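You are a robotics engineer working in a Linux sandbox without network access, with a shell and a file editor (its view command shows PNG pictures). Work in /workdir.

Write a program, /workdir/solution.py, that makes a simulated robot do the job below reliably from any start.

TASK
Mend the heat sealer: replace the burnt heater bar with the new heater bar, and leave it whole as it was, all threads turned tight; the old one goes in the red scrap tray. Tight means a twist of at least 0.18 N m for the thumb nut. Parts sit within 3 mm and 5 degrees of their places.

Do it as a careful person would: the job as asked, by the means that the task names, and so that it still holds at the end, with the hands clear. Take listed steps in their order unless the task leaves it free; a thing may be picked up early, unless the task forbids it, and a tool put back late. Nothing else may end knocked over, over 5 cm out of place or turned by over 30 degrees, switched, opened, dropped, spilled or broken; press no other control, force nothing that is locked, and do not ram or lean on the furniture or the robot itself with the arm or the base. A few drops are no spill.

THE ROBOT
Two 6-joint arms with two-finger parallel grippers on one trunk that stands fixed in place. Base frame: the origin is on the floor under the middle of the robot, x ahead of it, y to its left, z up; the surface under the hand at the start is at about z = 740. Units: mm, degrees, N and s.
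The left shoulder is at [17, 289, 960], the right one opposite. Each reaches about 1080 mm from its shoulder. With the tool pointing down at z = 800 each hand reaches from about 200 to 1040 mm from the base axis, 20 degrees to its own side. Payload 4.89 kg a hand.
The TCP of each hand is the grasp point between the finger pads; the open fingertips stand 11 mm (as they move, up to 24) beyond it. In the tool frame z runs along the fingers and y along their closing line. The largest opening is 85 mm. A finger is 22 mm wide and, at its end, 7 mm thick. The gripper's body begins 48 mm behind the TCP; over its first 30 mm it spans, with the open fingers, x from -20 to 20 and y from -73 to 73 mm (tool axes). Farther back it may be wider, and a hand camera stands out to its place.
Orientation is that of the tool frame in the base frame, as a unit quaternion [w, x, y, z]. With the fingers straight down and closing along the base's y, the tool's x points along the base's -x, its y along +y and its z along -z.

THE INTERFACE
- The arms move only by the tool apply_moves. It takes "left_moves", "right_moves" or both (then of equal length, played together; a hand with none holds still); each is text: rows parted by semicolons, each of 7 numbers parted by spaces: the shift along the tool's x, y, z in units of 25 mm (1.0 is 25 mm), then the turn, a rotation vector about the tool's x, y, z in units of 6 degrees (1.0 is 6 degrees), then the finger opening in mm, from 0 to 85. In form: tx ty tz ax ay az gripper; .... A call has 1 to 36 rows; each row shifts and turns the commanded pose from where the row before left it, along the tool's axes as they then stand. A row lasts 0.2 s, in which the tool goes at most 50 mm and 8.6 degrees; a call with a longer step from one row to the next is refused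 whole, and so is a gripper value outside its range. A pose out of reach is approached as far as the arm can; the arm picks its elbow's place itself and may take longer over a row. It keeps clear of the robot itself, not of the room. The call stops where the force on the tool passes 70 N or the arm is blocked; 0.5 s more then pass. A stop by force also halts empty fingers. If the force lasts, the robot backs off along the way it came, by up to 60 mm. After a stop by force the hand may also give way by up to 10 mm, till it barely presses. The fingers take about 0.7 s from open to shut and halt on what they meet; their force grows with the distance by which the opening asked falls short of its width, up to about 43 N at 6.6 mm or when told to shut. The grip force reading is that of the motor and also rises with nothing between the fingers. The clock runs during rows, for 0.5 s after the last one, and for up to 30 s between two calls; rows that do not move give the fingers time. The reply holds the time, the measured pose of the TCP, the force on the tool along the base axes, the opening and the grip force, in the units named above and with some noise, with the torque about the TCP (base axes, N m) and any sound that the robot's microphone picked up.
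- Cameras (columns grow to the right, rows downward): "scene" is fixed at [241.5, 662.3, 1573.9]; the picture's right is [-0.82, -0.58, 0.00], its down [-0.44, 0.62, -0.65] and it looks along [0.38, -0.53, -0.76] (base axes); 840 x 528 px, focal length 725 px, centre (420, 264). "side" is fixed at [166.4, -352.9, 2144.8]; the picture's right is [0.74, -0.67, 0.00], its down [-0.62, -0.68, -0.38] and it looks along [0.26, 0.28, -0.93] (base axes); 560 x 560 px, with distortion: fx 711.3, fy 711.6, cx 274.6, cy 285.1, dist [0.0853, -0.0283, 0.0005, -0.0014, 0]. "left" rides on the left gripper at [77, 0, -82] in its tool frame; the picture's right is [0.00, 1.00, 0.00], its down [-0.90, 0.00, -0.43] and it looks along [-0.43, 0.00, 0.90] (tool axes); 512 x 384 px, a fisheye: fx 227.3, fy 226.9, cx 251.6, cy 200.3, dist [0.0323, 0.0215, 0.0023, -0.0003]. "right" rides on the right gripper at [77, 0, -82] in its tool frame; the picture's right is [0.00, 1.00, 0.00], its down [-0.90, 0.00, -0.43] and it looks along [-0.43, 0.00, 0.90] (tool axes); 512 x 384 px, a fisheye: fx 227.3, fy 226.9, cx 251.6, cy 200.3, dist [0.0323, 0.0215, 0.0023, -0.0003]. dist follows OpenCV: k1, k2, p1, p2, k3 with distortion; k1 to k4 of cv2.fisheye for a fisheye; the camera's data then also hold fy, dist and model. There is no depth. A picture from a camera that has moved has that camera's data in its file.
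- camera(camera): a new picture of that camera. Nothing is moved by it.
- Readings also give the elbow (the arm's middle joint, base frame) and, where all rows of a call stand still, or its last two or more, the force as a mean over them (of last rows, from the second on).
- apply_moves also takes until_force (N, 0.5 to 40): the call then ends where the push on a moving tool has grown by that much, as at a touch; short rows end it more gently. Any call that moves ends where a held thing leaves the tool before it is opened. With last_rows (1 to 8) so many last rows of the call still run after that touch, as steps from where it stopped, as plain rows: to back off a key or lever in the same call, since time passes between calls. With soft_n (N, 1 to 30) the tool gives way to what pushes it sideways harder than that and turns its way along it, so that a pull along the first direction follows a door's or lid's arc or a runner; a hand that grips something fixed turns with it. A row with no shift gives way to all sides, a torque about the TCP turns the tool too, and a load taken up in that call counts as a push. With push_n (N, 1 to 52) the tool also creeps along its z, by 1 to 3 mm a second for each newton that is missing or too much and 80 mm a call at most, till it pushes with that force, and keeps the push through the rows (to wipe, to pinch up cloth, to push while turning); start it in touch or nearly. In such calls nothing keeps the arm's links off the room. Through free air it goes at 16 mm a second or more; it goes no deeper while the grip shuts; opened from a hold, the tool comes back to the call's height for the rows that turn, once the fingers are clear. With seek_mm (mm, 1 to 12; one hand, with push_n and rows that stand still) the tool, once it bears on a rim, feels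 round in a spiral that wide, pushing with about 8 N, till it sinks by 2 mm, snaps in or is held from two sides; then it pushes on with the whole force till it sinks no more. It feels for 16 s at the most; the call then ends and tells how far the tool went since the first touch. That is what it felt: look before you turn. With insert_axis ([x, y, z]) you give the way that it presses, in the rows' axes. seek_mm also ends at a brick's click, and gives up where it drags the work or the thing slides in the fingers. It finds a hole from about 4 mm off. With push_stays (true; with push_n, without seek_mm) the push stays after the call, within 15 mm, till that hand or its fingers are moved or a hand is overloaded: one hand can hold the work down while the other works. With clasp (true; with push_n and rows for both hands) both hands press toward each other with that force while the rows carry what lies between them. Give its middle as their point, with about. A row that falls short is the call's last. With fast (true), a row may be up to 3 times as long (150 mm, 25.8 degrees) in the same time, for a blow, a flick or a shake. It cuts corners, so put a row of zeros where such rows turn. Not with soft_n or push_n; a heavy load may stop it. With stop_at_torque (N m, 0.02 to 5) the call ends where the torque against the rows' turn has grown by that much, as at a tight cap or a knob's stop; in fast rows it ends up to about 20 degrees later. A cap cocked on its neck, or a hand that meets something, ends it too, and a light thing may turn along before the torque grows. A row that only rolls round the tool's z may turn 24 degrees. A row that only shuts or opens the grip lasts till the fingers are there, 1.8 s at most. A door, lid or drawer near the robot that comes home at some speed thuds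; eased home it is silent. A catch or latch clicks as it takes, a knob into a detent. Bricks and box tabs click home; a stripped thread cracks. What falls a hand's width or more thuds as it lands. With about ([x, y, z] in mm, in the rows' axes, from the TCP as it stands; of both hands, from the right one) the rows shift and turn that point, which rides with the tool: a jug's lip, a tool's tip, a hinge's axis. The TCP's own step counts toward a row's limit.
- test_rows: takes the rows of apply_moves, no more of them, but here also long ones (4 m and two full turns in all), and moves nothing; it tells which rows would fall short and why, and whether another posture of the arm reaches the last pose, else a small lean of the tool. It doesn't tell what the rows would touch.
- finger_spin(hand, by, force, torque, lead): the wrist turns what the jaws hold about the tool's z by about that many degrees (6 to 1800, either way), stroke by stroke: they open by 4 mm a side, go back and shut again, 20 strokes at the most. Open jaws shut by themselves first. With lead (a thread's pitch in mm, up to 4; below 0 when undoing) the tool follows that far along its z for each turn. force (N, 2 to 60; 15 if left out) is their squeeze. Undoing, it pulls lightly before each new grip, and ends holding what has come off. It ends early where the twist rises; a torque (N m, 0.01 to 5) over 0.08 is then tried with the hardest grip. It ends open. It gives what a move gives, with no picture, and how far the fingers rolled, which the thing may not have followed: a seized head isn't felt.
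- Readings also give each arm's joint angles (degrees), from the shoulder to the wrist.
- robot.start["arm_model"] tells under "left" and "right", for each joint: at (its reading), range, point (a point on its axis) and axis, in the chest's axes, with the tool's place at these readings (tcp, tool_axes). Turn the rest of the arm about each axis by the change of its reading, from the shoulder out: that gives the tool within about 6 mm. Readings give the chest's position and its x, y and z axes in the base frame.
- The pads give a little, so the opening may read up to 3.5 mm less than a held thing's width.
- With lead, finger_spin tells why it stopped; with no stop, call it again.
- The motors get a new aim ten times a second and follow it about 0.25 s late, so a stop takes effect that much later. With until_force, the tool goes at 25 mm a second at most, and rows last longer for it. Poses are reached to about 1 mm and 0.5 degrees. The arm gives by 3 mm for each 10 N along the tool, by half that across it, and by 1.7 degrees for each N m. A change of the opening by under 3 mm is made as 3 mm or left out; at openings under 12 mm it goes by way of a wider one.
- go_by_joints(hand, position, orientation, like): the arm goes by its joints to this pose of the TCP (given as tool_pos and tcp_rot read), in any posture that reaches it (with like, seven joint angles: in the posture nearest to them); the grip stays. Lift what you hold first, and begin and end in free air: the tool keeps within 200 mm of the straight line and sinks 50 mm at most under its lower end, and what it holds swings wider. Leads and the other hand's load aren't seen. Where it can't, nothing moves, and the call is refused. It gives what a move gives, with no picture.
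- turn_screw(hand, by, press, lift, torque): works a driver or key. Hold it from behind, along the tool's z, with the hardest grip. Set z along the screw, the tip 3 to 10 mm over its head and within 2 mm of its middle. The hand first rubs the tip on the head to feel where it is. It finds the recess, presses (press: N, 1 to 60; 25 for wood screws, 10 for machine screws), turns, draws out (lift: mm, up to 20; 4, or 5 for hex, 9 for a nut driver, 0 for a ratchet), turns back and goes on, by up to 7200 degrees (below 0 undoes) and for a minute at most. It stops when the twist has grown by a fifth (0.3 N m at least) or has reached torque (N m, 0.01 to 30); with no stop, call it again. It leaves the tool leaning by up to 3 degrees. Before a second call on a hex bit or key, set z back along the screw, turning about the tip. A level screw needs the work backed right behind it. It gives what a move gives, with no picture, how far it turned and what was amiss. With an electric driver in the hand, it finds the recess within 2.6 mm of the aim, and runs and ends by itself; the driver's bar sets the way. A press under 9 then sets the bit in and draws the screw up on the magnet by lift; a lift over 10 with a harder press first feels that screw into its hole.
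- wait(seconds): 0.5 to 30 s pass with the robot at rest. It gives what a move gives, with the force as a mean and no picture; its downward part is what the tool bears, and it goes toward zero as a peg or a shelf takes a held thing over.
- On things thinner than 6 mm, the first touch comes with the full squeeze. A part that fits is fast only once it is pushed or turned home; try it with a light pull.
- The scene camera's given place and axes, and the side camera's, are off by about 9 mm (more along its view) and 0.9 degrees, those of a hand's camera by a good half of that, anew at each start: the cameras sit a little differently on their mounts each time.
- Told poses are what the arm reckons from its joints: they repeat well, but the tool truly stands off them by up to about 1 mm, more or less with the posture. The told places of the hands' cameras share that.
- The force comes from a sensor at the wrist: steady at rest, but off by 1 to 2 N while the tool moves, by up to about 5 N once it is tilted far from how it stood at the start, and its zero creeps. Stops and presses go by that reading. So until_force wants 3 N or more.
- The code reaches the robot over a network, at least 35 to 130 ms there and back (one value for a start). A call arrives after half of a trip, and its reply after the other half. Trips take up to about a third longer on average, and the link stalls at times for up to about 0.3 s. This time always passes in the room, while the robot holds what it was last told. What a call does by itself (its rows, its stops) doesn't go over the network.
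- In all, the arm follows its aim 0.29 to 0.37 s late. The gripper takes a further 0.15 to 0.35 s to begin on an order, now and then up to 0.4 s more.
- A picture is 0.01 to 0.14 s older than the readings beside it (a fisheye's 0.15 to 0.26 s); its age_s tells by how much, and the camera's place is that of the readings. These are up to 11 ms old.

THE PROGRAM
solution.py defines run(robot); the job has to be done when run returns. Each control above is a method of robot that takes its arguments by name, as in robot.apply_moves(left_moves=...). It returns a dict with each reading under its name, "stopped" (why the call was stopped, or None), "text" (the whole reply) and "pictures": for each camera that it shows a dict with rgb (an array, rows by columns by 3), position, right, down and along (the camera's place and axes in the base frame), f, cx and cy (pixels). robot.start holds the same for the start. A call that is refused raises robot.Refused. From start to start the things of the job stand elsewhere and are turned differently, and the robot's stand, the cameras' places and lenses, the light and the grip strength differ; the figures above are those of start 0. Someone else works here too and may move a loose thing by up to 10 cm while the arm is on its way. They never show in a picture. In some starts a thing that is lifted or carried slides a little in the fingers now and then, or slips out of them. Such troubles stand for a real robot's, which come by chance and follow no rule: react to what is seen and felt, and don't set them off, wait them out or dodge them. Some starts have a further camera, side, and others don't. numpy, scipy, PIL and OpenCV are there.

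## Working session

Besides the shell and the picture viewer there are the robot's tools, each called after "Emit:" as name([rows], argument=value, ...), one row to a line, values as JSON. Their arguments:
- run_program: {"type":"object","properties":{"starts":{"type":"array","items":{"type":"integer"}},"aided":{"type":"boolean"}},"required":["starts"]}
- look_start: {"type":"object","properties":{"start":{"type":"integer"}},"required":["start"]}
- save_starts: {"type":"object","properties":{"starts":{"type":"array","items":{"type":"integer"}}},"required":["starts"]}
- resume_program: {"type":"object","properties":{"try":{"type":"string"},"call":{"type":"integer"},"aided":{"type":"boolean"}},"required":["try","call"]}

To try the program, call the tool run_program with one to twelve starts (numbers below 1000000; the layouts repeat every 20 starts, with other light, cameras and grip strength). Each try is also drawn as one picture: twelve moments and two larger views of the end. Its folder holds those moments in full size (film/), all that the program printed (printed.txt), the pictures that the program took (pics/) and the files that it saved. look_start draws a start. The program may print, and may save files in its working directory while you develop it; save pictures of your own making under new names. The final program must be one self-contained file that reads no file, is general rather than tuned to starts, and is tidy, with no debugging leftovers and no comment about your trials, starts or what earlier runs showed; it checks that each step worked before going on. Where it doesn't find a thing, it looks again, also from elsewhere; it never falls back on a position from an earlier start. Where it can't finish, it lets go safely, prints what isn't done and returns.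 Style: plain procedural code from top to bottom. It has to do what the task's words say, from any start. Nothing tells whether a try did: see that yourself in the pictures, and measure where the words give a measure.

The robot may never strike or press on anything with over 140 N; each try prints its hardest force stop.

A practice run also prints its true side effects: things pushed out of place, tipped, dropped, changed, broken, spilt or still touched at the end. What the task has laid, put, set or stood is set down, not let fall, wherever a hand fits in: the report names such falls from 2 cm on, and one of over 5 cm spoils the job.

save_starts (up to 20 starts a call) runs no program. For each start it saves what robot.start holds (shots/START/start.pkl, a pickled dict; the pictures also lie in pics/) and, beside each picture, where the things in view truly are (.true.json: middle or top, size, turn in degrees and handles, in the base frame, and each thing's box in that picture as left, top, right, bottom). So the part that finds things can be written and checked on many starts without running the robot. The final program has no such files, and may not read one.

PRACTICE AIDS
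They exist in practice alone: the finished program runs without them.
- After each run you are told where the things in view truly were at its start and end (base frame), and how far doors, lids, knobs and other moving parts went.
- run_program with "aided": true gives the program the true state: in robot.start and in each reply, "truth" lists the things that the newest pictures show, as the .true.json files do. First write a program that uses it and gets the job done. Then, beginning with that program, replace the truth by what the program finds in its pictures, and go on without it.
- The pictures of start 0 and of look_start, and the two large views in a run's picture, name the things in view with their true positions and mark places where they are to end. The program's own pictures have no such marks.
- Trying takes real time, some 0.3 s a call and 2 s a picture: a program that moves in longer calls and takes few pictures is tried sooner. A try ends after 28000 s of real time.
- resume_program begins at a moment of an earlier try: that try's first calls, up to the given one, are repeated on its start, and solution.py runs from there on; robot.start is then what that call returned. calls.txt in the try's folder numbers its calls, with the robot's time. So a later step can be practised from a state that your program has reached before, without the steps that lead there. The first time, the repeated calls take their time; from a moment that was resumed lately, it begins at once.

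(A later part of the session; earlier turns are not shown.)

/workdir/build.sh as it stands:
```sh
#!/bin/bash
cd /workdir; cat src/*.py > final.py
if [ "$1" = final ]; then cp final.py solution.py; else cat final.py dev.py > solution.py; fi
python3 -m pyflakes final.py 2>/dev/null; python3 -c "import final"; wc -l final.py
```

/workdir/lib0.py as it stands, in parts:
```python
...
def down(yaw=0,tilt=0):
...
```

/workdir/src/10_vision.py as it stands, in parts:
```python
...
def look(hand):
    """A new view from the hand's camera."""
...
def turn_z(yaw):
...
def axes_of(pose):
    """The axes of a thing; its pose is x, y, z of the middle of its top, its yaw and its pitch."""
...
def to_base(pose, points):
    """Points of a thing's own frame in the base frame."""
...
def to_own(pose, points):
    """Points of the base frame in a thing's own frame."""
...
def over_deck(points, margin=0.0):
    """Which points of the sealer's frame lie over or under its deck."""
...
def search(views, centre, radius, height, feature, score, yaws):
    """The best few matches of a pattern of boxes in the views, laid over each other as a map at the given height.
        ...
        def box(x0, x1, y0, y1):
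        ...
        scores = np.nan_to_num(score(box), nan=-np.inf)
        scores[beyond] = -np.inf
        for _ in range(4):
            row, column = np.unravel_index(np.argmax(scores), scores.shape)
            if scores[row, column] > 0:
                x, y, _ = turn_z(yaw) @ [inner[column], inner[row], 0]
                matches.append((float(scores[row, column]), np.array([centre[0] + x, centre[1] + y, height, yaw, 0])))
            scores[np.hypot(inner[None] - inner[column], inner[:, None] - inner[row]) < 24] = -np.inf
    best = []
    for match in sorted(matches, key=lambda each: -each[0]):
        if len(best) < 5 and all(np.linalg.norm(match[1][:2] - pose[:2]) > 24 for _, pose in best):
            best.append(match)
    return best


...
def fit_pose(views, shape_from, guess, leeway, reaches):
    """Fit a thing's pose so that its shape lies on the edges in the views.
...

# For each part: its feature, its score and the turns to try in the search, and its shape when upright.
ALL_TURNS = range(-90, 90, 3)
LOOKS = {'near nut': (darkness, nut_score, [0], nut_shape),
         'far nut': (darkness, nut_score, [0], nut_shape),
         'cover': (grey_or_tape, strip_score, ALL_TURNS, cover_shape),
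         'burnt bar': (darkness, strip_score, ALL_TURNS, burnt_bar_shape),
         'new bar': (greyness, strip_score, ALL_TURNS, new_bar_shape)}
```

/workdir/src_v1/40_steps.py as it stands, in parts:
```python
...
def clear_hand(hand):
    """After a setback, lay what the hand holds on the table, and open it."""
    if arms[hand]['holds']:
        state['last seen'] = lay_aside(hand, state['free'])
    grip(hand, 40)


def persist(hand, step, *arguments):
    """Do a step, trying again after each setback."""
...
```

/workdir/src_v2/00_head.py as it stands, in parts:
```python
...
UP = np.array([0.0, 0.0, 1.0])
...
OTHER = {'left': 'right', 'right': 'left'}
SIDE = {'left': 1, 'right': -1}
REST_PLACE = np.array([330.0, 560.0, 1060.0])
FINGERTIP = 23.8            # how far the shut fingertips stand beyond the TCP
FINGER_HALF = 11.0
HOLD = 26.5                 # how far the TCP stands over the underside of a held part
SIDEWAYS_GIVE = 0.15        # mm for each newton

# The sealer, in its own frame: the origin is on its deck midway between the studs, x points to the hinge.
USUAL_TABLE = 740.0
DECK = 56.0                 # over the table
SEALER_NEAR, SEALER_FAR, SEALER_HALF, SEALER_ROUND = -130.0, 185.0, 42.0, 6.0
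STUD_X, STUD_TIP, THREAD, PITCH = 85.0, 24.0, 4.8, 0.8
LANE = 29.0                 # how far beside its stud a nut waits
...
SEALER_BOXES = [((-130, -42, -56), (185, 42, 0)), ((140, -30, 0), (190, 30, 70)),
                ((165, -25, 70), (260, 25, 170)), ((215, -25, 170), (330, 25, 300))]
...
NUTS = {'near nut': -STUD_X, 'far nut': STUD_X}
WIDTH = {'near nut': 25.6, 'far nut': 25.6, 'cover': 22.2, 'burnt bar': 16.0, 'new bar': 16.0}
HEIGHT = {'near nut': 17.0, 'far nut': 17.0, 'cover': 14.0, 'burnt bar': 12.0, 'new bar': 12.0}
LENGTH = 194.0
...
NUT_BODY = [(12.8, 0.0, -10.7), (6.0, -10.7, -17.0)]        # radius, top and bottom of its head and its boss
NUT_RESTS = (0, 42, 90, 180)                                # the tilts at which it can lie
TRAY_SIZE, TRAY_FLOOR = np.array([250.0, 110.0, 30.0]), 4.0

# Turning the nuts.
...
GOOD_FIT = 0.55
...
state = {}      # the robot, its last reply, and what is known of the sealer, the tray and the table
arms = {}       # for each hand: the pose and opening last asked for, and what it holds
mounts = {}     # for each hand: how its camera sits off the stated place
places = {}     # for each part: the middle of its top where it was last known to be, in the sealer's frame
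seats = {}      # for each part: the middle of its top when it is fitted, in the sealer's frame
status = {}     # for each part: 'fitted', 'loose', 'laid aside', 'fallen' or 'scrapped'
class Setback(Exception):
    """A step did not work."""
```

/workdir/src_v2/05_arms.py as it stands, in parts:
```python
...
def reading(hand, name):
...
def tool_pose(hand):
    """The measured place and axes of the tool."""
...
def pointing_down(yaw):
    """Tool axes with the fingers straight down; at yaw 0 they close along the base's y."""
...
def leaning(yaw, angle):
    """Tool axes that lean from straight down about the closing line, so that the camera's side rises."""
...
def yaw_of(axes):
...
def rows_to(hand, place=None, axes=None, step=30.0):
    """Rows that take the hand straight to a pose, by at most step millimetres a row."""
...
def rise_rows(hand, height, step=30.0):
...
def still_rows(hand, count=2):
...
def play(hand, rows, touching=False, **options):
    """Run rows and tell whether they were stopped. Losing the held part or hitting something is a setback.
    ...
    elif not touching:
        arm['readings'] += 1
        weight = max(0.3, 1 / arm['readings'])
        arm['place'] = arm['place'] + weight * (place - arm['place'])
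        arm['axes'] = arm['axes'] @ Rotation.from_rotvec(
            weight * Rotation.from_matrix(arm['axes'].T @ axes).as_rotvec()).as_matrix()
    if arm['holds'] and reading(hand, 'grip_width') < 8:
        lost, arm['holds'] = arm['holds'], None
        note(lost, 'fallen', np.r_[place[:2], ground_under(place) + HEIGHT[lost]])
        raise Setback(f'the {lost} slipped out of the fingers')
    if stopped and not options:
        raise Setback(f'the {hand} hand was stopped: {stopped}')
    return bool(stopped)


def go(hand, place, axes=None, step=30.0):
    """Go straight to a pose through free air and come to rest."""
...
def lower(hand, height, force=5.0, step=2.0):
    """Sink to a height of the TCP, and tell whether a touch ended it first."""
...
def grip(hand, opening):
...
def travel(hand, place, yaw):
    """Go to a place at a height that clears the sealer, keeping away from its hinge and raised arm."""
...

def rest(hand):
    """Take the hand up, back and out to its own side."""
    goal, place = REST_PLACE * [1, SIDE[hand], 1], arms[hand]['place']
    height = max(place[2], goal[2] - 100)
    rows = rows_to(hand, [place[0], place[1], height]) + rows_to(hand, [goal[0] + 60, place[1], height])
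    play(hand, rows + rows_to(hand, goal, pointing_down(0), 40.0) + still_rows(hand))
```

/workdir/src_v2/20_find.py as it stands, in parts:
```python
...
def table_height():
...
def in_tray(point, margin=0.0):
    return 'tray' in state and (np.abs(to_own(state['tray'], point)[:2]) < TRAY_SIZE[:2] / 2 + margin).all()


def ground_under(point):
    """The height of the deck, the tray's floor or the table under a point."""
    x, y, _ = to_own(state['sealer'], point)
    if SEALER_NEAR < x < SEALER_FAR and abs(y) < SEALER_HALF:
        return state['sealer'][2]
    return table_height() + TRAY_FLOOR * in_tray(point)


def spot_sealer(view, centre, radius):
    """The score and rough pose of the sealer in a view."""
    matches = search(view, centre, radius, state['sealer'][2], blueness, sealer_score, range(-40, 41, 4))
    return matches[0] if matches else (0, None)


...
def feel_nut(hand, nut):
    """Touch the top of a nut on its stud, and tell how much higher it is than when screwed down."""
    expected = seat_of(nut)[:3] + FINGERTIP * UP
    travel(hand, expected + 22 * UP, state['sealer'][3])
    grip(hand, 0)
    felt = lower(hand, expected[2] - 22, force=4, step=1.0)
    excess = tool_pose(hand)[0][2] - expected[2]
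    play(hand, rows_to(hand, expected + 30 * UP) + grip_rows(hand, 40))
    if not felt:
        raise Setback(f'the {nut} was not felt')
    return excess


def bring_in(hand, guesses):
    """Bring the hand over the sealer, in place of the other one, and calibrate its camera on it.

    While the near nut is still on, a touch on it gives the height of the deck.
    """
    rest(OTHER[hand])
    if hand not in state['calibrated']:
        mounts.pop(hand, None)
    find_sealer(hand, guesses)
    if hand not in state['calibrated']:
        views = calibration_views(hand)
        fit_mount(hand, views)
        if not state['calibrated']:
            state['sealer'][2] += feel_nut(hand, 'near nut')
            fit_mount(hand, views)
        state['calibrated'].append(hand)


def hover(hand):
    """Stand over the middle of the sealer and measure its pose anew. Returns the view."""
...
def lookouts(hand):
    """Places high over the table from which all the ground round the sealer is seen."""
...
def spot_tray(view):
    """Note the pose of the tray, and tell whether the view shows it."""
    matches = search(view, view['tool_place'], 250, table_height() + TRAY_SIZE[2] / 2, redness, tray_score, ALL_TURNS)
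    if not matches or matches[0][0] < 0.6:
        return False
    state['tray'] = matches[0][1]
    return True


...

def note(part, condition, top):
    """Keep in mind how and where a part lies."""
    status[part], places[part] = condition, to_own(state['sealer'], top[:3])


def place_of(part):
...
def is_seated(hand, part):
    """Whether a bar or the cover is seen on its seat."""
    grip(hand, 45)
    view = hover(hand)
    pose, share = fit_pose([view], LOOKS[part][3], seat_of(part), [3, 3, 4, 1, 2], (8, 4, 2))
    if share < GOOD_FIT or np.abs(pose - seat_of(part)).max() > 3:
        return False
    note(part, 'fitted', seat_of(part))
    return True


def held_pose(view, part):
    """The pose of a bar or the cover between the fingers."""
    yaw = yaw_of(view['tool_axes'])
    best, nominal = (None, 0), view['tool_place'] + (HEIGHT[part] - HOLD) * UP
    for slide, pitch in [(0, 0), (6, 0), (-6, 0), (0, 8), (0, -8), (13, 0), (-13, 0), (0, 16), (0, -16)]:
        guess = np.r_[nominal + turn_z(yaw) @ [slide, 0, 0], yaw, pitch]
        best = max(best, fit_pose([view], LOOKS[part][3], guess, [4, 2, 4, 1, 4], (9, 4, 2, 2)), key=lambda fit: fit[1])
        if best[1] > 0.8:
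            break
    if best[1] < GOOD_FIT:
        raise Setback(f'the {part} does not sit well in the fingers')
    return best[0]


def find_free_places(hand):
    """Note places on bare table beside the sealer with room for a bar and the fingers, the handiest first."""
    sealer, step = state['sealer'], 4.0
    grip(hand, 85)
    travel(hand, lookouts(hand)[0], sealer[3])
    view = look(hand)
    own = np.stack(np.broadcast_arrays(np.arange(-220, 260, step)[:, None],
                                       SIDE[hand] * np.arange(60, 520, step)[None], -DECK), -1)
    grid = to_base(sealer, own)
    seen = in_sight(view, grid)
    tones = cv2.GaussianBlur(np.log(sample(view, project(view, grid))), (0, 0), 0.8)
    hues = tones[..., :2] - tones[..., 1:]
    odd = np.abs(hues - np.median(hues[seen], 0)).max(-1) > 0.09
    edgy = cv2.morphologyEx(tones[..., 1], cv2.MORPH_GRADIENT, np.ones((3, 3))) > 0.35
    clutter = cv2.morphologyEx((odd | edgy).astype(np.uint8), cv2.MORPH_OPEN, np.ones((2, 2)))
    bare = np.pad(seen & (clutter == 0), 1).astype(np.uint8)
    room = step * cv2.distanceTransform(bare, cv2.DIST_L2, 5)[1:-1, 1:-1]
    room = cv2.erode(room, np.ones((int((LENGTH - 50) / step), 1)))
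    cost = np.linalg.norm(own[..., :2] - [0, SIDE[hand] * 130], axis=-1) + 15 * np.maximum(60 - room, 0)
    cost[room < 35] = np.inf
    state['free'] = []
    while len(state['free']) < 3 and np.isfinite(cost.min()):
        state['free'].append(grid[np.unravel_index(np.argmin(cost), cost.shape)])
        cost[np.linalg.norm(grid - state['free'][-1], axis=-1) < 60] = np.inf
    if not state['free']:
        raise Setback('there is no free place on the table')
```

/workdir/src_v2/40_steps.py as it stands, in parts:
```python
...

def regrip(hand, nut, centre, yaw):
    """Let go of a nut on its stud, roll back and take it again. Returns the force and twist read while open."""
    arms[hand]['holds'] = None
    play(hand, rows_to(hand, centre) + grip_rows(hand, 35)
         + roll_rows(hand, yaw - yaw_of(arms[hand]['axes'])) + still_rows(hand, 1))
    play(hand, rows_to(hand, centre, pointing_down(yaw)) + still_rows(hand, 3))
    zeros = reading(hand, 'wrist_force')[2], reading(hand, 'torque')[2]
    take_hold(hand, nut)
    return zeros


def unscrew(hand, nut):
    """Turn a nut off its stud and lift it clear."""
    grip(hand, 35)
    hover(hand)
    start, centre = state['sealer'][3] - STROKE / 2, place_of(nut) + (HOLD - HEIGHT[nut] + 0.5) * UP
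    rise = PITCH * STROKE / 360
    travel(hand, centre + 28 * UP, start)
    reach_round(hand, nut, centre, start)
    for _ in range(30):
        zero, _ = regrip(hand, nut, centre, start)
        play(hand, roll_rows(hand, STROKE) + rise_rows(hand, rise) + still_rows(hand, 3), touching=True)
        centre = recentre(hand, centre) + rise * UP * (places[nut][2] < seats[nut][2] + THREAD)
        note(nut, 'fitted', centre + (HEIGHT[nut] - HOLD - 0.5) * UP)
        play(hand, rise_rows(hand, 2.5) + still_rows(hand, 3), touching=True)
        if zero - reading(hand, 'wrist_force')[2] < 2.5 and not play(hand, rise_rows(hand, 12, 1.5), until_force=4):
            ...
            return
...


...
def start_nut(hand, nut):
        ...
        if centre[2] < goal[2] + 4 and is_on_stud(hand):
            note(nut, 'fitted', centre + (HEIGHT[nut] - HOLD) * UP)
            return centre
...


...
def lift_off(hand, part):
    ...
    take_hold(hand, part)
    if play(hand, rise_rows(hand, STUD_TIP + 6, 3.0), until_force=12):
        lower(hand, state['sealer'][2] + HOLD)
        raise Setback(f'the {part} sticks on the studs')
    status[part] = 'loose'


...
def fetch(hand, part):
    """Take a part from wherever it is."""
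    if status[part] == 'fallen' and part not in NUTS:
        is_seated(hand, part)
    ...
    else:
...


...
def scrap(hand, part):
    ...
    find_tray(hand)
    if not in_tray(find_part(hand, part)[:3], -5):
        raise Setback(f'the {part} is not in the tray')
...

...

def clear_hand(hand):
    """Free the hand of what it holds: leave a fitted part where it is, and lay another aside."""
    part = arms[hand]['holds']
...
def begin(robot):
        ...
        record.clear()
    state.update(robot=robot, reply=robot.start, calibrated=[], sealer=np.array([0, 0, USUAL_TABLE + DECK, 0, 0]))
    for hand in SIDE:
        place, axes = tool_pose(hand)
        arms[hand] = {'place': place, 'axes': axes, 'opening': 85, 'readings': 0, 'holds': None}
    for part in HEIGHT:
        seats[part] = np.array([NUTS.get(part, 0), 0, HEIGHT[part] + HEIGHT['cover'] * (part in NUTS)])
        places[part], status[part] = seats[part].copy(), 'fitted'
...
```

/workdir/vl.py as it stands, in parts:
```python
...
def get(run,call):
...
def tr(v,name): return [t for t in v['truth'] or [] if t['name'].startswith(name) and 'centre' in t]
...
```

View /workdir/tmp/a.png

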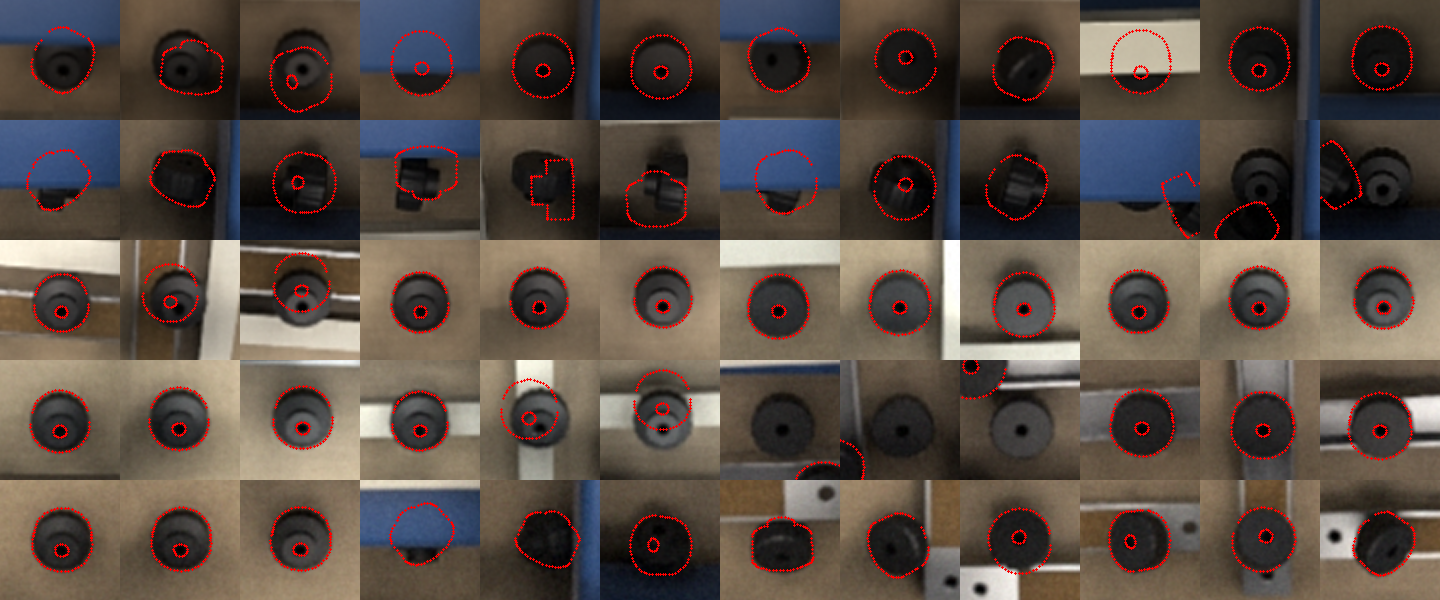

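```bash
cd /workdir && python3 - <<'E'
import re
def sub(f,a,b,n=1):
    s=open(f).read(); assert s.count(a)>=1,(f,a); open(f,'w').write(s.replace(a,b) if n==0 else s.replace(a,b,n))
H,A,V,Fd='src/00_head.py','src/05_arms.py','src/10_vision.py','src/20_find.py'
sub(H,"""NUT_RESTS = (0, 42, 90, 180)                                # the tilts at which it can lie
""","""NUT_RESTS = (0, 42, 90, 180)                                # the tilts at which it can lie
HEAD_MIDDLE = np.array([0.0, 0.0, -5.35])
""")
sub(H,"""places = {}     # for each part: the middle of its top where it was last known to be, in the sealer's frame
seats = {}      # for each part: the middle of its top when it is fitted, in the sealer's frame""",
"""places = {}     # for each part: its last known pose, in the sealer's frame
seats = {}      # for each part: its pose when it is fitted, in the sealer's frame""")
sub(H,"what it holds\n","what it holds and how far off its middle\n")
sub(A,'''def rest(hand):
    """Take the hand up, back and out to its own side."""
    goal, place = REST_PLACE * [1, SIDE[hand], 1], arms[hand]['place']
    height = max(place[2], goal[2] - 100)
    rows = rows_to(hand, [place[0], place[1], height]) + rows_to(hand, [goal[0] + 60, place[1], height])
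    play(hand, rows + rows_to(hand, goal, pointing_down(0), 40.0) + still_rows(hand))
''','''def withdraw(hand, distance):
    """Draw the hand back along its fingers."""
    go(hand, arms[hand]['place'] - distance * arms[hand]['axes'][:, 2])


def rest(hand):
    """Take the hand up, back and out to its own side."""
    goal, arm = REST_PLACE * [1, SIDE[hand], 1], arms[hand]
    if np.linalg.norm(arm['place'] - goal) > 15:
        withdraw(hand, 50)
        x, y, height = np.maximum(arm['place'], [-np.inf, -np.inf, goal[2] - 100])
        rows = rows_to(hand, [x, y, height]) + rows_to(hand, [goal[0] + 60, y, height], pointing_down(0))
        play(hand, rows + rows_to(hand, goal, step=40.0) + still_rows(hand))
''')
sub(A,"note(lost, 'fallen', np.r_[place[:2], ground_under(place) + HEIGHT[lost]])","note(lost, 'fallen', grounded(lost, np.r_[place, yaw_of(axes), 0]))")
sub(V,'''# For each part: its feature, its score and the turns to try in the search, and its shape when upright.
ALL_TURNS = range(-90, 90, 3)
LOOKS = {'near nut': (darkness, nut_score, [0], nut_shape),
         'far nut': (darkness, nut_score, [0], nut_shape),
         'cover': (grey_or_tape, strip_score, ALL_TURNS, cover_shape),
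         'burnt bar': (darkness, strip_score, ALL_TURNS, burnt_bar_shape),
         'new bar': (greyness, strip_score, ALL_TURNS, new_bar_shape)}
''','''# For each part: the feature, score and turns of its search, the least score of a match, and its shape.
ALL_TURNS = range(-90, 90, 3)
PATTERN = {'near nut': (darkness, nut_score, [0]), 'far nut': (darkness, nut_score, [0]),
           'cover': (grey_or_tape, strip_score, ALL_TURNS), 'burnt bar': (darkness, strip_score, ALL_TURNS),
           'new bar': (greyness, strip_score, ALL_TURNS)}
LEAST_SCORE = {'near nut': 0.4, 'far nut': 0.4, 'cover': 0.7, 'burnt bar': 0.7, 'new bar': 0.7}
SHAPE = {'near nut': nut_shape, 'far nut': nut_shape, 'cover': cover_shape, 'burnt bar': burnt_bar_shape,
         'new bar': new_bar_shape}
''')
s=open(Fd).read()
s=s.replace('''    x, y, _ = to_own(state['sealer'], point)
    if SEALER_NEAR < x < SEALER_FAR and abs(y) < SEALER_HALF:
        return state['sealer'][2]
    return table_height() + TRAY_FLOOR * in_tray(point)''','''    if over_deck(to_own(state['sealer'], point[:3])):
        return state['sealer'][2]
    return table_height() + TRAY_FLOOR * in_tray(point)''')
s=s.replace("to_own(state['tray'], point)[:2]","to_own(state['tray'], point[:3])[:2]")
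s=s.replace("search(view, centre, radius, state['sealer'][2], blueness","search([view], centre, radius, state['sealer'][2], blueness")
s=s.replace("search(view, view['tool_place'], 250","search([view], view['tool_place'], 250")
s=s.replace('"""Touch the top of a nut on its stud, and tell how much higher it is than when screwed down."""','"""Touch the top of a nut on its stud, or the bare stud, and tell how much higher it is than a tight nut."""')
i=s.index('def note('); j=s.index('def held_pose(')
s=s[:i]+'''def note(part, condition, pose):
    """Keep in mind how and where a part lies."""
    status[part] = condition
    places[part] = np.r_[to_own(state['sealer'], pose[:3]), pose[3] - state['sealer'][3], 0]


def in_base(pose):
    """A pose of the sealer's frame in the base frame."""
    return np.r_[to_base(state['sealer'], pose[:3]), pose[3] + state['sealer'][3], 0]


def last_pose(part):
    return in_base(places[part])


def seat_of(part):
    return in_base(seats[part])


def grounded(part, pose):
    """The pose of a part that lies upright on the ground under a pose."""
    return np.r_[pose[:2], ground_under(pose) + HEIGHT[part], pose[3], 0]


def is_taken(part, pose):
    """Whether a match lies on a known thing that can look like the part: hinge, tray, burnt bar or other nut."""
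    x, y, _ = to_own(state['sealer'], pose[:3])
    if x > 135 and abs(y) < 50 or in_tray(pose, 5) and not (part == 'burnt bar' and in_tray(pose, -5)):
        return True
    for other in ('near nut', 'far nut', 'burnt bar'):
        if part in NUTS and other != part and status[other] != 'fallen':
            if (np.abs(to_own(last_pose(other), pose[:3])[:2]) < footprint(other) / 2 + 5).all():
                return True
    return False


def footprint(part):
    return np.array([WIDTH[part] if part in NUTS else LENGTH, WIDTH[part]])


def candidates(views, part, centre, radius, tops):
    """Rough poses, with tops at the given heights, at which the views show the like of a part; the best first."""
    matches = [(score, pose + [0, 0, 5, 0, 0]) for top in tops
               for score, pose in search(views, centre, radius, top - 5, *PATTERN[part])
               if score > LEAST_SCORE[part] and 0 < top - ground_under(pose) < 56 and not is_taken(part, pose)]
    return [pose for _, pose in distinct(matches)]


def upright_pose(view, part, guesses):
    """The exact pose of a part if it lies upright on the ground at one of the guesses, or else None."""
    leeway = [5, 5, 0, 0 if part in NUTS else 3, 0]
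    fits = [fit_pose([view], SHAPE[part], grounded(part, guess), leeway, (7, 4, 2)) for guess in guesses]
    pose, share = max(fits, key=lambda fit: fit[1])
    return pose if share > GOOD_FIT else None


def spot_part(view, part, guess):
    """The pose of a part near a guess, or None, and whether it lies upright. Only then is the pose exact."""
    roughs = candidates([view], part, guess, 90, [guess[2]])
    pose = upright_pose(view, part, [guess] + roughs)
    if pose is not None:
        return pose, True
    others = [] if part in NUTS else [other for other in SHAPE if other != part and other not in NUTS]
    for rough in roughs:
        if all(upright_pose(view, other, [rough]) is None for other in others):
            return rough, False
    return None, False


def inspect(hand, part, guess):
    """Spot a part from straight above, with the hand turned as for a grip."""
    grip(hand, 45)
    for _ in range(4):
        _, yaw, room = plan_grip(part, guess)
        travel(hand, guess[:3] + (78 if room > 0 else 120) * UP, yaw)
        pose, upright = spot_part(look(hand), part, guess)
        if pose is None or np.linalg.norm(pose[:2] - guess[:2]) < 8:
            return pose, upright
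        guess = pose
    return None, False


def survey(hand, part, centre):
    """Look at the table and the deck round a place from three sides. Returns rough poses of the part."""
    x, y, _ = to_own(state['sealer'], centre[:3])
    grip(hand, 85)
    views = []
    for aside in (100, 0, -100):
        travel(hand, to_base(state['sealer'], [min(x + 40, 90), y + aside, 160]), state['sealer'][3])
        views.append(look(hand))
    tops = [ground + height for ground in (table_height(), state['sealer'][2]) for height in (14, 26, 38)]
    return candidates(views, part, centre, 200, tops)


def find_part(hand, part):
    """The pose of a loose part and whether it lies upright: look at its last place, round that, and then all over."""
    known = [last_pose(part)] if part in places else []
    for centre in [None] * (part in places and status[part] != 'fallen') + known + lookouts(hand):
        for guess in known if centre is None else survey(hand, part, centre):
            pose, upright = inspect(hand, part, guess)
            if pose is None or not upright and any(np.linalg.norm((pose - miss)[:2]) < 6 for miss in state['misses']):
                continue
            if part in NUTS and status[part] == 'laid aside' and np.linalg.norm((pose - known[0])[:3]) < 2.5:
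                pose = known[0]
            note(part, 'loose', pose)
            return pose, upright
    raise Setback(f'the {part} was not found')


def is_seated(hand, part):
    """Whether a bar or the cover is seen on its seat, or a nut is felt on its stud."""
    grip(hand, 45)
    view, seat = hover(hand), seat_of(part)
    if part in NUTS:
        seat[2] += feel_nut(hand, part)
        seated = seat[2] > seat_of(part)[2] - 2
    else:
        pose, share = fit_pose([view], SHAPE[part], seat, [3, 3, 4, 1, 2], (8, 4, 2))
        seated = share > GOOD_FIT and np.abs(pose - seat).max() < 3
    if seated:
        note(part, 'fitted', seat)
    return seated


def resting_nut(head, yaw, tilt):
    """The pose of a nut on the ground, with its head over a place and its top tilted toward a yaw."""
    pose = np.array([*head[:2], ground_under(head), yaw, tilt])
    sine, cosine = np.sin(np.radians(tilt)), np.cos(np.radians(tilt))
    pose[:2] -= (axes_of(pose) @ HEAD_MIDDLE)[:2]
    pose[2] += max(radius * sine - z * cosine for radius, *ends in NUT_BODY for z in ends)
    return pose


def tipped_pose(hand, nut, rough):
    """The pose of a nut that may have tipped over, from three views."""
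    views = []
    for yaw in (-80, 0, 80):
        travel(hand, rough[:3] + 90 * UP, state['sealer'][3] + yaw)
        views.append(look(hand))
    heads = candidates(views, nut, rough, 30, [rough[2]]) + [rough]
    fits = [fit_pose(views, nut_shape, resting_nut(heads[0], yaw, tilt), [5, 5, 1, 20 * (tilt % 180 > 0), 0], (10, 6, 3, 2))
            for tilt in NUT_RESTS for yaw in (range(0, 360, 30) if tilt % 180 else [0])]
    return max(fits, key=lambda fit: fit[1])[0]


'''+s[j:]
s=s.replace("LOOKS[part][3]","SHAPE[part]")
s=s.replace('''def find_free_places(hand):
    """Note places on bare table beside the sealer with room for a bar and the fingers, the handiest first."""''','''def find_free_places(hand, aside=130):
    """Note places on bare table with room for a bar and the fingers, about so far beside the sealer's axis."""''')
s=s.replace("[0, SIDE[hand] * 130]","[0, SIDE[hand] * aside]")
open(Fd,'w').write(s)
sub(V,'''    best = []
    for match in sorted(matches, key=lambda each: -each[0]):
        if len(best) < 5 and all(np.linalg.norm(match[1][:2] - pose[:2]) > 24 for _, pose in best):
            best.append(match)
    return best
''','''    return distinct(matches)


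def distinct(matches):
    """The best few matches that lie apart from each other."""
    best = []
    for match in sorted(matches, key=lambda each: -each[0]):
        if len(best) < 5 and all(np.linalg.norm(match[1][:2] - pose[:2]) > 16 for _, pose in best):
            best.append(match)
    return best
''')
E
cat > src/30_handle.py <<'E'
# ---------------------------------------------------------------- planning grips

def box_points(low, high):
    """Points that fill a box."""
    ticks = [np.linspace(a, b, int((b - a) / 7) + 2) for a, b in zip(low, high)]
    return np.stack(np.meshgrid(*ticks), -1).reshape(-1, 3)


def obstacles(part):
    """Points in all that the gripper must keep clear of when it takes a part."""
    boxes = SEALER_BOXES + [((x - 3, -3, 0), (x + 3, 3, STUD_TIP)) for x in NUTS.values()]
    points = [to_base(state['sealer'], box_points(*box)) for box in boxes]
    for other in places:
        if other != part and status[other] != 'fallen':
            half = footprint(other) / 2
            points.append(to_base(last_pose(other), box_points([*-half, -HEIGHT[other]], [*half, 0])))
    if 'tray' in state:
        tray = box_points(-TRAY_SIZE / 2, TRAY_SIZE / 2)
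        points.append(to_base(state['tray'], tray[(np.abs(tray[:, :2]) > TRAY_SIZE[:2] / 2 - 3).any(1)]))
    return np.vstack(points)


def clearance(points, place, yaw, opening):
    """The least distance from the downward gripper and its camera to the points, with the TCP at a place."""
    half = opening / 2
    sections = [(11, half + 8, -FINGERTIP + 2), (13, half + 13, 5), (16, half + 24, 15), (18, half + 34, 24),
                (20, max(63, half + 32), 55), (50, 63, 85)]
    x, y, z = ((points[np.linalg.norm(points[:, :2] - place[:2], axis=1) < 120] - place) @ turn_z(yaw)).T
    gaps = [np.max([np.abs(x) - across, np.abs(y) - along, bottom - z], 0) for across, along, bottom in sections]
    return np.min(gaps + [np.max([np.abs(x + 78) - 24, np.abs(y) - 20, 60 - z], 0)], initial=ENOUGH_ROOM)


def roomiest(points, grips, opening):
    """The first of some places and yaws of the TCP that leaves enough room, or else the best. Also gives its room."""
    rooms = []
    for place, yaw in grips:
        rooms.append(clearance(points, place, yaw, opening))
        if rooms[-1] >= ENOUGH_ROOM:
            break
    return *grips[np.argmax(rooms)], max(rooms)


def plan_grip(part, pose, offsets=(0, -30, 30, -60, 60)):
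    """The place and yaw of the TCP for a grip on a part, as deep and central as can be, and the room that it leaves."""
    ahead = state['sealer'][3]
    turn = (pose[3] - ahead + 90) % 180 - 90
    turns = range(90, -91, -15) if part in NUTS else [each for each in (turn, turn - 180, turn + 180) if abs(each) < 120]
    deepest = max(ground_under(pose), pose[2] - HEIGHT[part] - 12) + HOLD
    grips = [(np.r_[to_base(pose, [offset, 0, 0])[:2], height], ahead + each)
             for height in np.arange(deepest, pose[2] + FINGERTIP - 5, 4)
             for offset in ([0] if part in NUTS else offsets) for each in turns]
    return roomiest(obstacles(part), grips, WIDTH[part] + 10)


def overlap(points, part, pose):
    """How deep the points reach into a part at a pose, sideways."""
    own = to_own(pose, points)
    beside = own[(own[:, 2] > 4 - HEIGHT[part]) & (own[:, 2] < 4), :2]
    return (footprint(part) / 2 - np.abs(beside)).min(1).max(initial=0)


def plan_drag(part, pose):
    """The shortest shift of a part over its ground, past all obstacles, that makes room for a grip."""
    points = obstacles(part)
    ways = [turn_z(pose[3] + angle) @ [1, 0, 0] for angle in range(0, 360, 30)]
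    for length in range(10, 121, 5):
        moved = [pose + np.r_[length * way, 0, 0] for way in ways]
        free = [(way, there) for way, there in zip(ways, moved)
                if overlap(points, part, there) < overlap(points, part, pose) + 1
                and ground_under(there[:3] + 5 * way) == ground_under(pose)]
        for way, there in free:
            if plan_grip(part, there - np.r_[4 * way, 0, 0], [0])[2] >= ENOUGH_ROOM:
                return length * way
        ways = [way for way, _ in free]
    raise Setback(f'there is no room to take the {part}')


# ---------------------------------------------------------------- picking up and setting down

def take_hold(hand, part, offset=0.0):
    """Shut the fingers and check that the part is between them; offset tells how far ahead of its middle."""
    grip(hand, 0)
    if min(abs(reading(hand, 'grip_width') - size) for size in (WIDTH[part], HEIGHT[part])) > 2:
        status[part] = 'fallen'
        grip(hand, WIDTH[part] + 10)
        raise Setback(f'the fingers did not close on the {part}')
    arms[hand].update(holds=part, offset=offset)


def let_go(hand, condition):
    """Open the fingers a little and draw them back from the part."""
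    arm, (place, axes) = arms[hand], tool_pose(hand)
    part, arm['holds'] = arm['holds'], None
    grip(hand, WIDTH[part] + 9)
    top = place + turn_z(yaw_of(axes)) @ [-arm['offset'], 0, HEIGHT[part] - HOLD]
    note(part, condition, np.r_[top, yaw_of(axes)])
    withdraw(hand, 35)


def reach_round(hand, part, place, yaw, slack=3.0):
    """Sink the opened fingers round a part, with the TCP ending at a place or at most so much over it."""
    grip(hand, WIDTH[part] + 10)
    travel(hand, place + (slack + 25) * UP, yaw)
    go(hand, place + (slack + 21) * UP, pointing_down(yaw))
    if lower(hand, place[2], force=6, step=3.0):
        blocked = arms[hand]['place'][2] > place[2] + slack
        go(hand, arms[hand]['place'] + (30 if blocked else 2) * UP)
        if blocked:
            raise Setback(f'the fingers met something on their way to the {part}')


def lift(hand, height):
    """Raise the held part gently. If it is stuck, leave it there."""
    part, place = arms[hand]['holds'], arms[hand]['place']
    if play(hand, rise_rows(hand, height, 3.0), until_force=12):
        lower(hand, place[2])
        let_go(hand, 'fallen')
        raise Setback(f'the {part} is stuck')
    status[part] = 'loose'


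def set_down(hand, place, yaw):
    """Lower the held part till it rests, and tell how much higher than the given place that is."""
    travel(hand, place + turn_z(yaw) @ [arms[hand]['offset'], 0, HOLD + 30], yaw)
    if not lower(hand, place[2] + HOLD + 7, force=6, step=4.0):
        lower(hand, place[2] + HOLD - 5, force=5, step=1.5)
    return tool_pose(hand)[0][2] - HOLD - place[2]


def lay_aside(hand, spots=None):
    """Set the held part on the first spot that proves free: a nut on the deck beside its stud, others on the table."""
    part, ahead = arms[hand]['holds'], state['sealer'][3]
    if spots is None:
        spots = [to_base(state['sealer'], [NUTS[part] * share, LANE, 0]) for share in (1, 0.65)] if part in NUTS else state['free']
    for place in spots:
        if set_down(hand, place, ahead + 90 * (part in NUTS)) < 9:
            break
    let_go(hand, 'laid aside')


def drag_clear(hand, part, pose):
    """Press on a part that leaves no room for the fingers, and drag it to where there is room."""
    shift = plan_drag(part, pose)
    way = shift / np.linalg.norm(shift)
    yaws = sorted((np.degrees(np.arctan2(way[1], way[0])) + np.arange(0, 360, 45) + 180) % 360 - 180, key=abs)[:6]
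    presses = [(pose[:3] + aside * way + FINGERTIP * UP, yaw) for aside in (0, 4, 8, 11) for yaw in yaws]
    start, yaw, _ = roomiest(obstacles(part), presses, 0)
    grip(hand, 0)
    travel(hand, start + 25 * UP, yaw)
    if lower(hand, ground_under(pose) + FINGERTIP + 6, force=4):
        play(hand, still_rows(hand, 4) + rows_to(hand, arms[hand]['place'] + shift, step=5.0), push_n=7)
        note(part, 'loose', pose + np.r_[shift, 0, 0])
    else:
        state['misses'].append(pose)
    withdraw(hand, 30)


def turn_over(giver):
    """Turn the held bar or cover by a quarter about its length: the other hand takes it by its other two faces."""
    taker, part, sealer = OTHER[giver], arms[giver]['holds'], state['sealer']
    across = {giver: reading(giver, 'grip_width'), taker: WIDTH[part] + HEIGHT[part] - reading(giver, 'grip_width')}
    middle = to_base(sealer, [-30, SIDE[giver] * 150, 45])
    axes = {hand: Rotation.from_rotvec(-SIDE[hand] * np.pi / 4 * axes_of(sealer)[:, 0]).as_matrix() @ pointing_down(sealer[3])
            for hand in SIDE}
    goals = {hand: middle - (HOLD - across[OTHER[hand]] / 2) * axes[hand][:, 2] for hand in SIDE}
    goals[taker] += axes_of(sealer) @ [HAND_GAP, 0, 0]
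    travel(giver, goals[giver], sealer[3])
    go(giver, goals[giver], axes[giver])
    grip(taker, across[taker] + 16)
    travel(taker, goals[taker] - 110 * axes[taker][:, 2], sealer[3])
    go(taker, goals[taker] - 40 * axes[taker][:, 2], axes[taker])
    if play(taker, rows_to(taker, goals[taker], step=4.0), until_force=6):
        raise Setback(f'the {taker} hand met something on its way to the {part}')
    take_hold(taker, part, HAND_GAP)
    arms[giver]['holds'] = None
    grip(giver, across[giver] + 16)
    rest(giver)
    lay_aside(taker)
    rest(taker)


def tip_nut(hand, nut, pose):
    """Turn a tipped nut toward upright: take it with the hand leaning one way, and set it down leaning the other."""
    outward, head = state['sealer'][3] + SIDE[hand] * 70, to_base(pose, HEAD_MIDDLE)
    yaw = outward + (pose[3] - outward + 90) % 180 - 90 if pose[4] < 180 else outward
    leans = min(pose[4], 75) * np.array([-1, 2]) / 3
    if np.cos(np.radians(yaw - pose[3])) > 0 and pose[4] < 180:
        leans = leans[::-1]
    grip(hand, WIDTH[nut] + 10)
    travel(hand, head + 70 * UP, yaw)
    for lean in leans:
        axes = leaning(yaw, lean)
        tip = np.r_[head[:2] + 8 * axes[:2, 2], ground_under(head) + 2 + FINGER_HALF * abs(axes[2, 0])]
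        place = tip - FINGERTIP * axes[:, 2]
        go(hand, place + 30 * UP, axes)
        lower(hand, place[2] - 3 * bool(arms[hand]['holds']), step=3.0)
        if arms[hand]['holds']:
            let_go(hand, 'loose')
        else:
            take_hold(hand, nut)
            lift(hand, 20)
    note(nut, 'loose', grounded(nut, np.r_[head, yaw]))


def pick_up(hand, part):
    """Take a loose part by its middle, the right way up. One that lies badly is first dragged, laid flat or turned."""
    flat = False
    for _ in range(12):
        pose, upright = find_part(hand, part)
        place, yaw, room = plan_grip(part, pose)
        central = np.linalg.norm(place - np.r_[pose[:2], ground_under(pose) + HOLD]) < 1
        ready = central and (upright or flat and part == 'burnt bar')
        if room < 1:
            drag_clear(hand, part, pose)
            continue
        if flat and not ready and part in NUTS:
            tip_nut(hand, part, tipped_pose(hand, part, pose))
            continue
        if not ready and not flat:
            find_free_places(hand, 210 if part in NUTS else 130)
        reach_round(hand, part, place, yaw, 3 if ready else max(pose[2] + FINGERTIP - 4 - place[2], 3))
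        state['misses'].append(pose)
        take_hold(hand, part, ((place - pose[:3]) @ turn_z(yaw))[0])
        state['misses'].pop()
        lift(hand, 8 if ready else 70)
        if ready:
            return
        if flat and central:
            turn_over(hand)
        else:
            lay_aside(hand, state['free'])
        flat = True
    raise Setback(f'the {part} was not brought to lie well')


E
python3 - <<'E'
def sub(f,a,b,n=1):
    s=open(f).read(); assert s.count(a)>=1,(f,a); open(f,'w').write(s.replace(a,b) if n==0 else s.replace(a,b,n))
H,S='/workdir/src/00_head.py','/workdir/src/40_steps.py'
sub(H,"SIDEWAYS_GIVE = 0.15        # mm for each newton\n","SIDEWAYS_GIVE = 0.15        # mm for each newton\nENOUGH_ROOM = 3.0           # round the gripper\nHAND_GAP = 48.0             # between the hands when one takes a part from the other\n")
sub(S,"place_of(nut) + (HOLD - HEIGHT[nut] + 0.5) * UP","last_pose(nut)[:3] + (HOLD - HEIGHT[nut] + 0.5) * UP")
sub(S,"    travel(hand, centre + 28 * UP, start)\n","")
sub(S,"note(nut, 'fitted', centre + (HEIGHT[nut] - HOLD - 0.5) * UP)","note_on_stud(nut, centre - 0.5 * UP)")
sub(S,"note(nut, 'fitted', centre + (HEIGHT[nut] - HOLD) * UP)","note_on_stud(nut, centre)",0)
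sub(S,"def regrip(",'''def note_on_stud(nut, centre):
    """Note that a nut is on its stud, held with the TCP at a place."""
    note(nut, 'fitted', np.r_[centre + (HEIGHT[nut] - HOLD) * UP, state['sealer'][3]])


def regrip(''')
sub(S,'''    if play(hand, rise_rows(hand, STUD_TIP + 6, 3.0), until_force=12):
        lower(hand, state['sealer'][2] + HOLD)
        raise Setback(f'the {part} sticks on the studs')
    status[part] = 'loose'
''','''    lift(hand, STUD_TIP + 6)
''')
sub(S,"if status[part] == 'fallen' and part not in NUTS:","if status[part] == 'fallen':")
sub(S,"find_part(hand, part)[:3], -5)","find_part(hand, part)[0], -5)")
sub(S,'''            clear_hand(hand)
            return step(hand, *arguments)''','''            if arms[hand]['holds']:
                rest(OTHER[hand])
            clear_hand(hand)
            clear_hand(OTHER[hand])
            rest(OTHER[hand])
            return step(hand, *arguments)''')
sub(S,"calibrated=[], ","calibrated=[], misses=[],\n                 ")
sub(S,"'holds': None}","'holds': None, 'offset': 0}")
sub(S,"HEIGHT[part] + HEIGHT['cover'] * (part in NUTS)])","HEIGHT[part] + HEIGHT['cover'] * (part in NUTS), 0, 0])")
sub('/workdir/src/20_find.py','''    rest(OTHER[hand])
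    if hand not in state['calibrated']:
        mounts.pop''','''    if hand not in state['calibrated']:
        mounts.pop''')
sub('/workdir/src/20_find.py','"""Bring the hand over the sealer, in place of the other one, and calibrate','"""Bring the hand over the sealer and calibrate')
E
cd /workdir; ./build.sh
```

```text
1438 final.py
```

```bash
cd /workdir && python3 - <<'E'
def sub(f,a,b,n=1):
    s=open(f).read(); assert s.count(a)>=1,(f,a); open(f,'w').write(s.replace(a,b) if n==0 else s.replace(a,b,n))
sub('src/20_find.py','''        _, yaw, room = plan_grip(part, guess)
        travel(hand, guess[:3] + (78 if room > 0 else 120) * UP, yaw)
''','''        _, yaw, _ = plan_grip(part, guess)
        place, yaw, _ = roomiest(obstacles(part), [(guess[:3] + height * UP, yaw) for height in (78, 120)], 55)
        travel(hand, place, yaw)
''')
sub('src/30_handle.py','''        state['misses'].append(pose)
        take_hold(hand, part, ((place - pose[:3]) @ turn_z(yaw))[0])
        state['misses'].pop()
''','''        take_hold(hand, part, ((place - pose[:3]) @ turn_z(yaw))[0])
''')
sub('src/30_handle.py','''    if min(abs(reading(hand, 'grip_width') - size) for size in (WIDTH[part], HEIGHT[part])) > 2:
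        status[part] = 'fallen'
''','''    width = reading(hand, 'grip_width')
    if min(abs(width - WIDTH[part]), abs(width - HEIGHT[part])) > 2:
        state['misses'] += [last_pose(part)] * int(width < 8)
        status[part] = 'fallen'
''')
E
./build.sh; cat > t22.py <<'E'
from vl import *
import glob,sys,time
KEY={'cover':'jaw','new bar':'new','burnt bar':'burnt'}
for r in sorted(glob.glob('runs/016_*')+glob.glob('runs/014_start[2579]')):
    run=r[5:]
    for c,d in views(run).items():
        if not d['truth'] or d['mounts'].get(d['hand']) is None: continue
        V=get(run,c); F.state.pop('tray',None)
        for part,k in KEY.items():
            for t in tr(V,k):
                ce=np.array(t['centre'])
                if np.linalg.norm(ce[:2]-V['tool_place'][:2])<10 and ce[2]<770 and V['opening']>40 and V['tool_place'][2]<900:
                    t0=time.time(); M=F.search([V],ce,90,ce[2]+2,*F.PATTERN[part])
                    print(run,c,part,'h%.0f'%(V['tool_place'][2]-ce[2]),[('%.2f'%s,(p[:2]-ce[:2]).round().tolist()) for s,p in M[:2]],'%.1fs'%(time.time()-t0))
E
python3 t22.py
```

```text
1439 final.py
014_start2 211 new bar h86 [('1.81', [-1.0, -3.0]), ('0.71', [10.0, -24.0])] 0.1s
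014_start2 236 cover h85 [('1.77', [2.0, -2.0]), ('0.67', [26.0, -2.0])] 0.1s
014_start2 257 cover h84 [('1.78', [2.0, -2.0]), ('0.66', [26.0, -2.0])] 0.1s
014_start2 294 cover h85 [('1.78', [2.0, -2.0]), ('0.67', [26.0, -2.0])] 0.1s
014_start2 315 cover h85 [('1.76', [2.0, -2.0]), ('0.66', [26.0, -2.0])] 0.1s
014_start2 352 cover h84 [('1.78', [2.0, -2.0]), ('0.69', [26.0, -2.0])] 0.1s
014_start2 373 cover h85 [('1.76', [2.0, -2.0]), ('0.63', [26.0, -2.0])] 0.1s
014_start5 211 new bar h85 [('1.72', [3.0, 2.0]), ('0.72', [-16.0, -13.0])] 0.1s
014_start5 236 cover h84 [('1.70', [4.0, 0.0]), ('0.63', [28.0, 0.0])] 0.1s
014_start5 255 cover h84 [('1.60', [4.0, -0.0]), ('0.59', [28.0, -1.0])] 0.1s
014_start5 276 cover h84 [('1.65', [4.0, 0.0]), ('0.63', [28.0, 0.0])] 0.1s
014_start5 299 cover h85 [('1.58', [4.0, 0.0]), ('0.61', [28.0, 0.0])] 0.1s
014_start5 320 cover h85 [('1.66', [2.0, 0.0]), ('0.67', [26.0, 0.0])] 0.1s
014_start7 211 new bar h86 [('1.77', [0.0, -2.0]), ('0.68', [-2.0, 22.0])] 0.1s
014_start7 236 cover h85 [('1.68', [2.0, 0.0]), ('0.67', [26.0, 0.0])] 0.1s
014_start7 257 cover h85 [('1.68', [2.0, 0.0]), ('0.66', [26.0, 0.0])] 0.1s
014_start7 278 cover h84 [('1.68', [4.0, 0.0]), ('0.60', [28.0, 0.0])] 0.1s
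014_start7 315 cover h85 [('1.60', [4.0, 0.0]), ('0.59', [28.0, 0.0])] 0.1s
014_start7 336 cover h85 [('1.62', [2.0, 0.0]), ('0.66', [26.0, 0.0])] 0.1s
014_start7 374 cover h85 [('1.68', [2.0, 0.0]), ('0.66', [26.0, 0.0])] 0.1s
014_start9 211 new bar h86 [('1.75', [2.0, -1.0]), ('0.71', [-21.0, -8.0])] 0.1s
014_start9 236 cover h84 [('1.74', [2.0, -2.0]), ('0.65', [26.0, -2.0])] 0.1s
016_start0 237 new bar h85 [('1.70', [3.0, 0.0]), ('0.68', [-14.0, -17.0])] 0.1s
016_start0 259 cover h83 [('1.65', [2.0, -2.0]), ('0.65', [26.0, -2.0])] 0.1s
016_start0 276 cover h83 [('1.61', [2.0, -4.0]), ('0.60', [26.0, 1.0])] 0.1s
016_start0 293 cover h84 [('1.65', [2.0, -2.0]), ('0.61', [26.0, -1.0])] 0.1s
016_start3 255 new bar h85 [('1.76', [0.0, -2.0]), ('0.69', [-2.0, 22.0])] 0.1s
016_start3 258 new bar h85 [('1.66', [-2.0, 2.0]), ('0.68', [0.0, 26.0])] 0.1s
016_start3 275 new bar h86 [('1.54', [2.0, 1.0]), ('0.63', [-4.0, -22.0])] 0.1s
016_start3 299 cover h84 [('1.64', [4.0, -2.0]), ('0.61', [28.0, -2.0])] 0.1s
016_start3 316 cover h85 [('1.65', [4.0, 0.0]), ('0.61', [28.0, -2.0])] 0.1s
016_start3 333 cover h85 [('1.62', [4.0, -2.0]), ('0.59', [28.0, -1.0])] 0.1s
016_start3 350 cover h84 [('1.65', [2.0, -2.0]), ('0.65', [26.0, -1.0])] 0.1s
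016_start4 228 new bar h86 [('1.78', [2.0, -1.0]), ('0.70', [23.0, -12.0])] 0.1s
016_start4 250 cover h84 [('1.66', [4.0, 2.0]), ('0.63', [28.0, 2.0])] 0.1s
016_start9 233 new bar h86 [('1.74', [2.0, -1.0]), ('0.70', [-21.0, -8.0])] 0.1s
016_start9 255 cover h84 [('1.73', [4.0, -2.0]), ('0.60', [28.0, -2.0])] 0.1s
```

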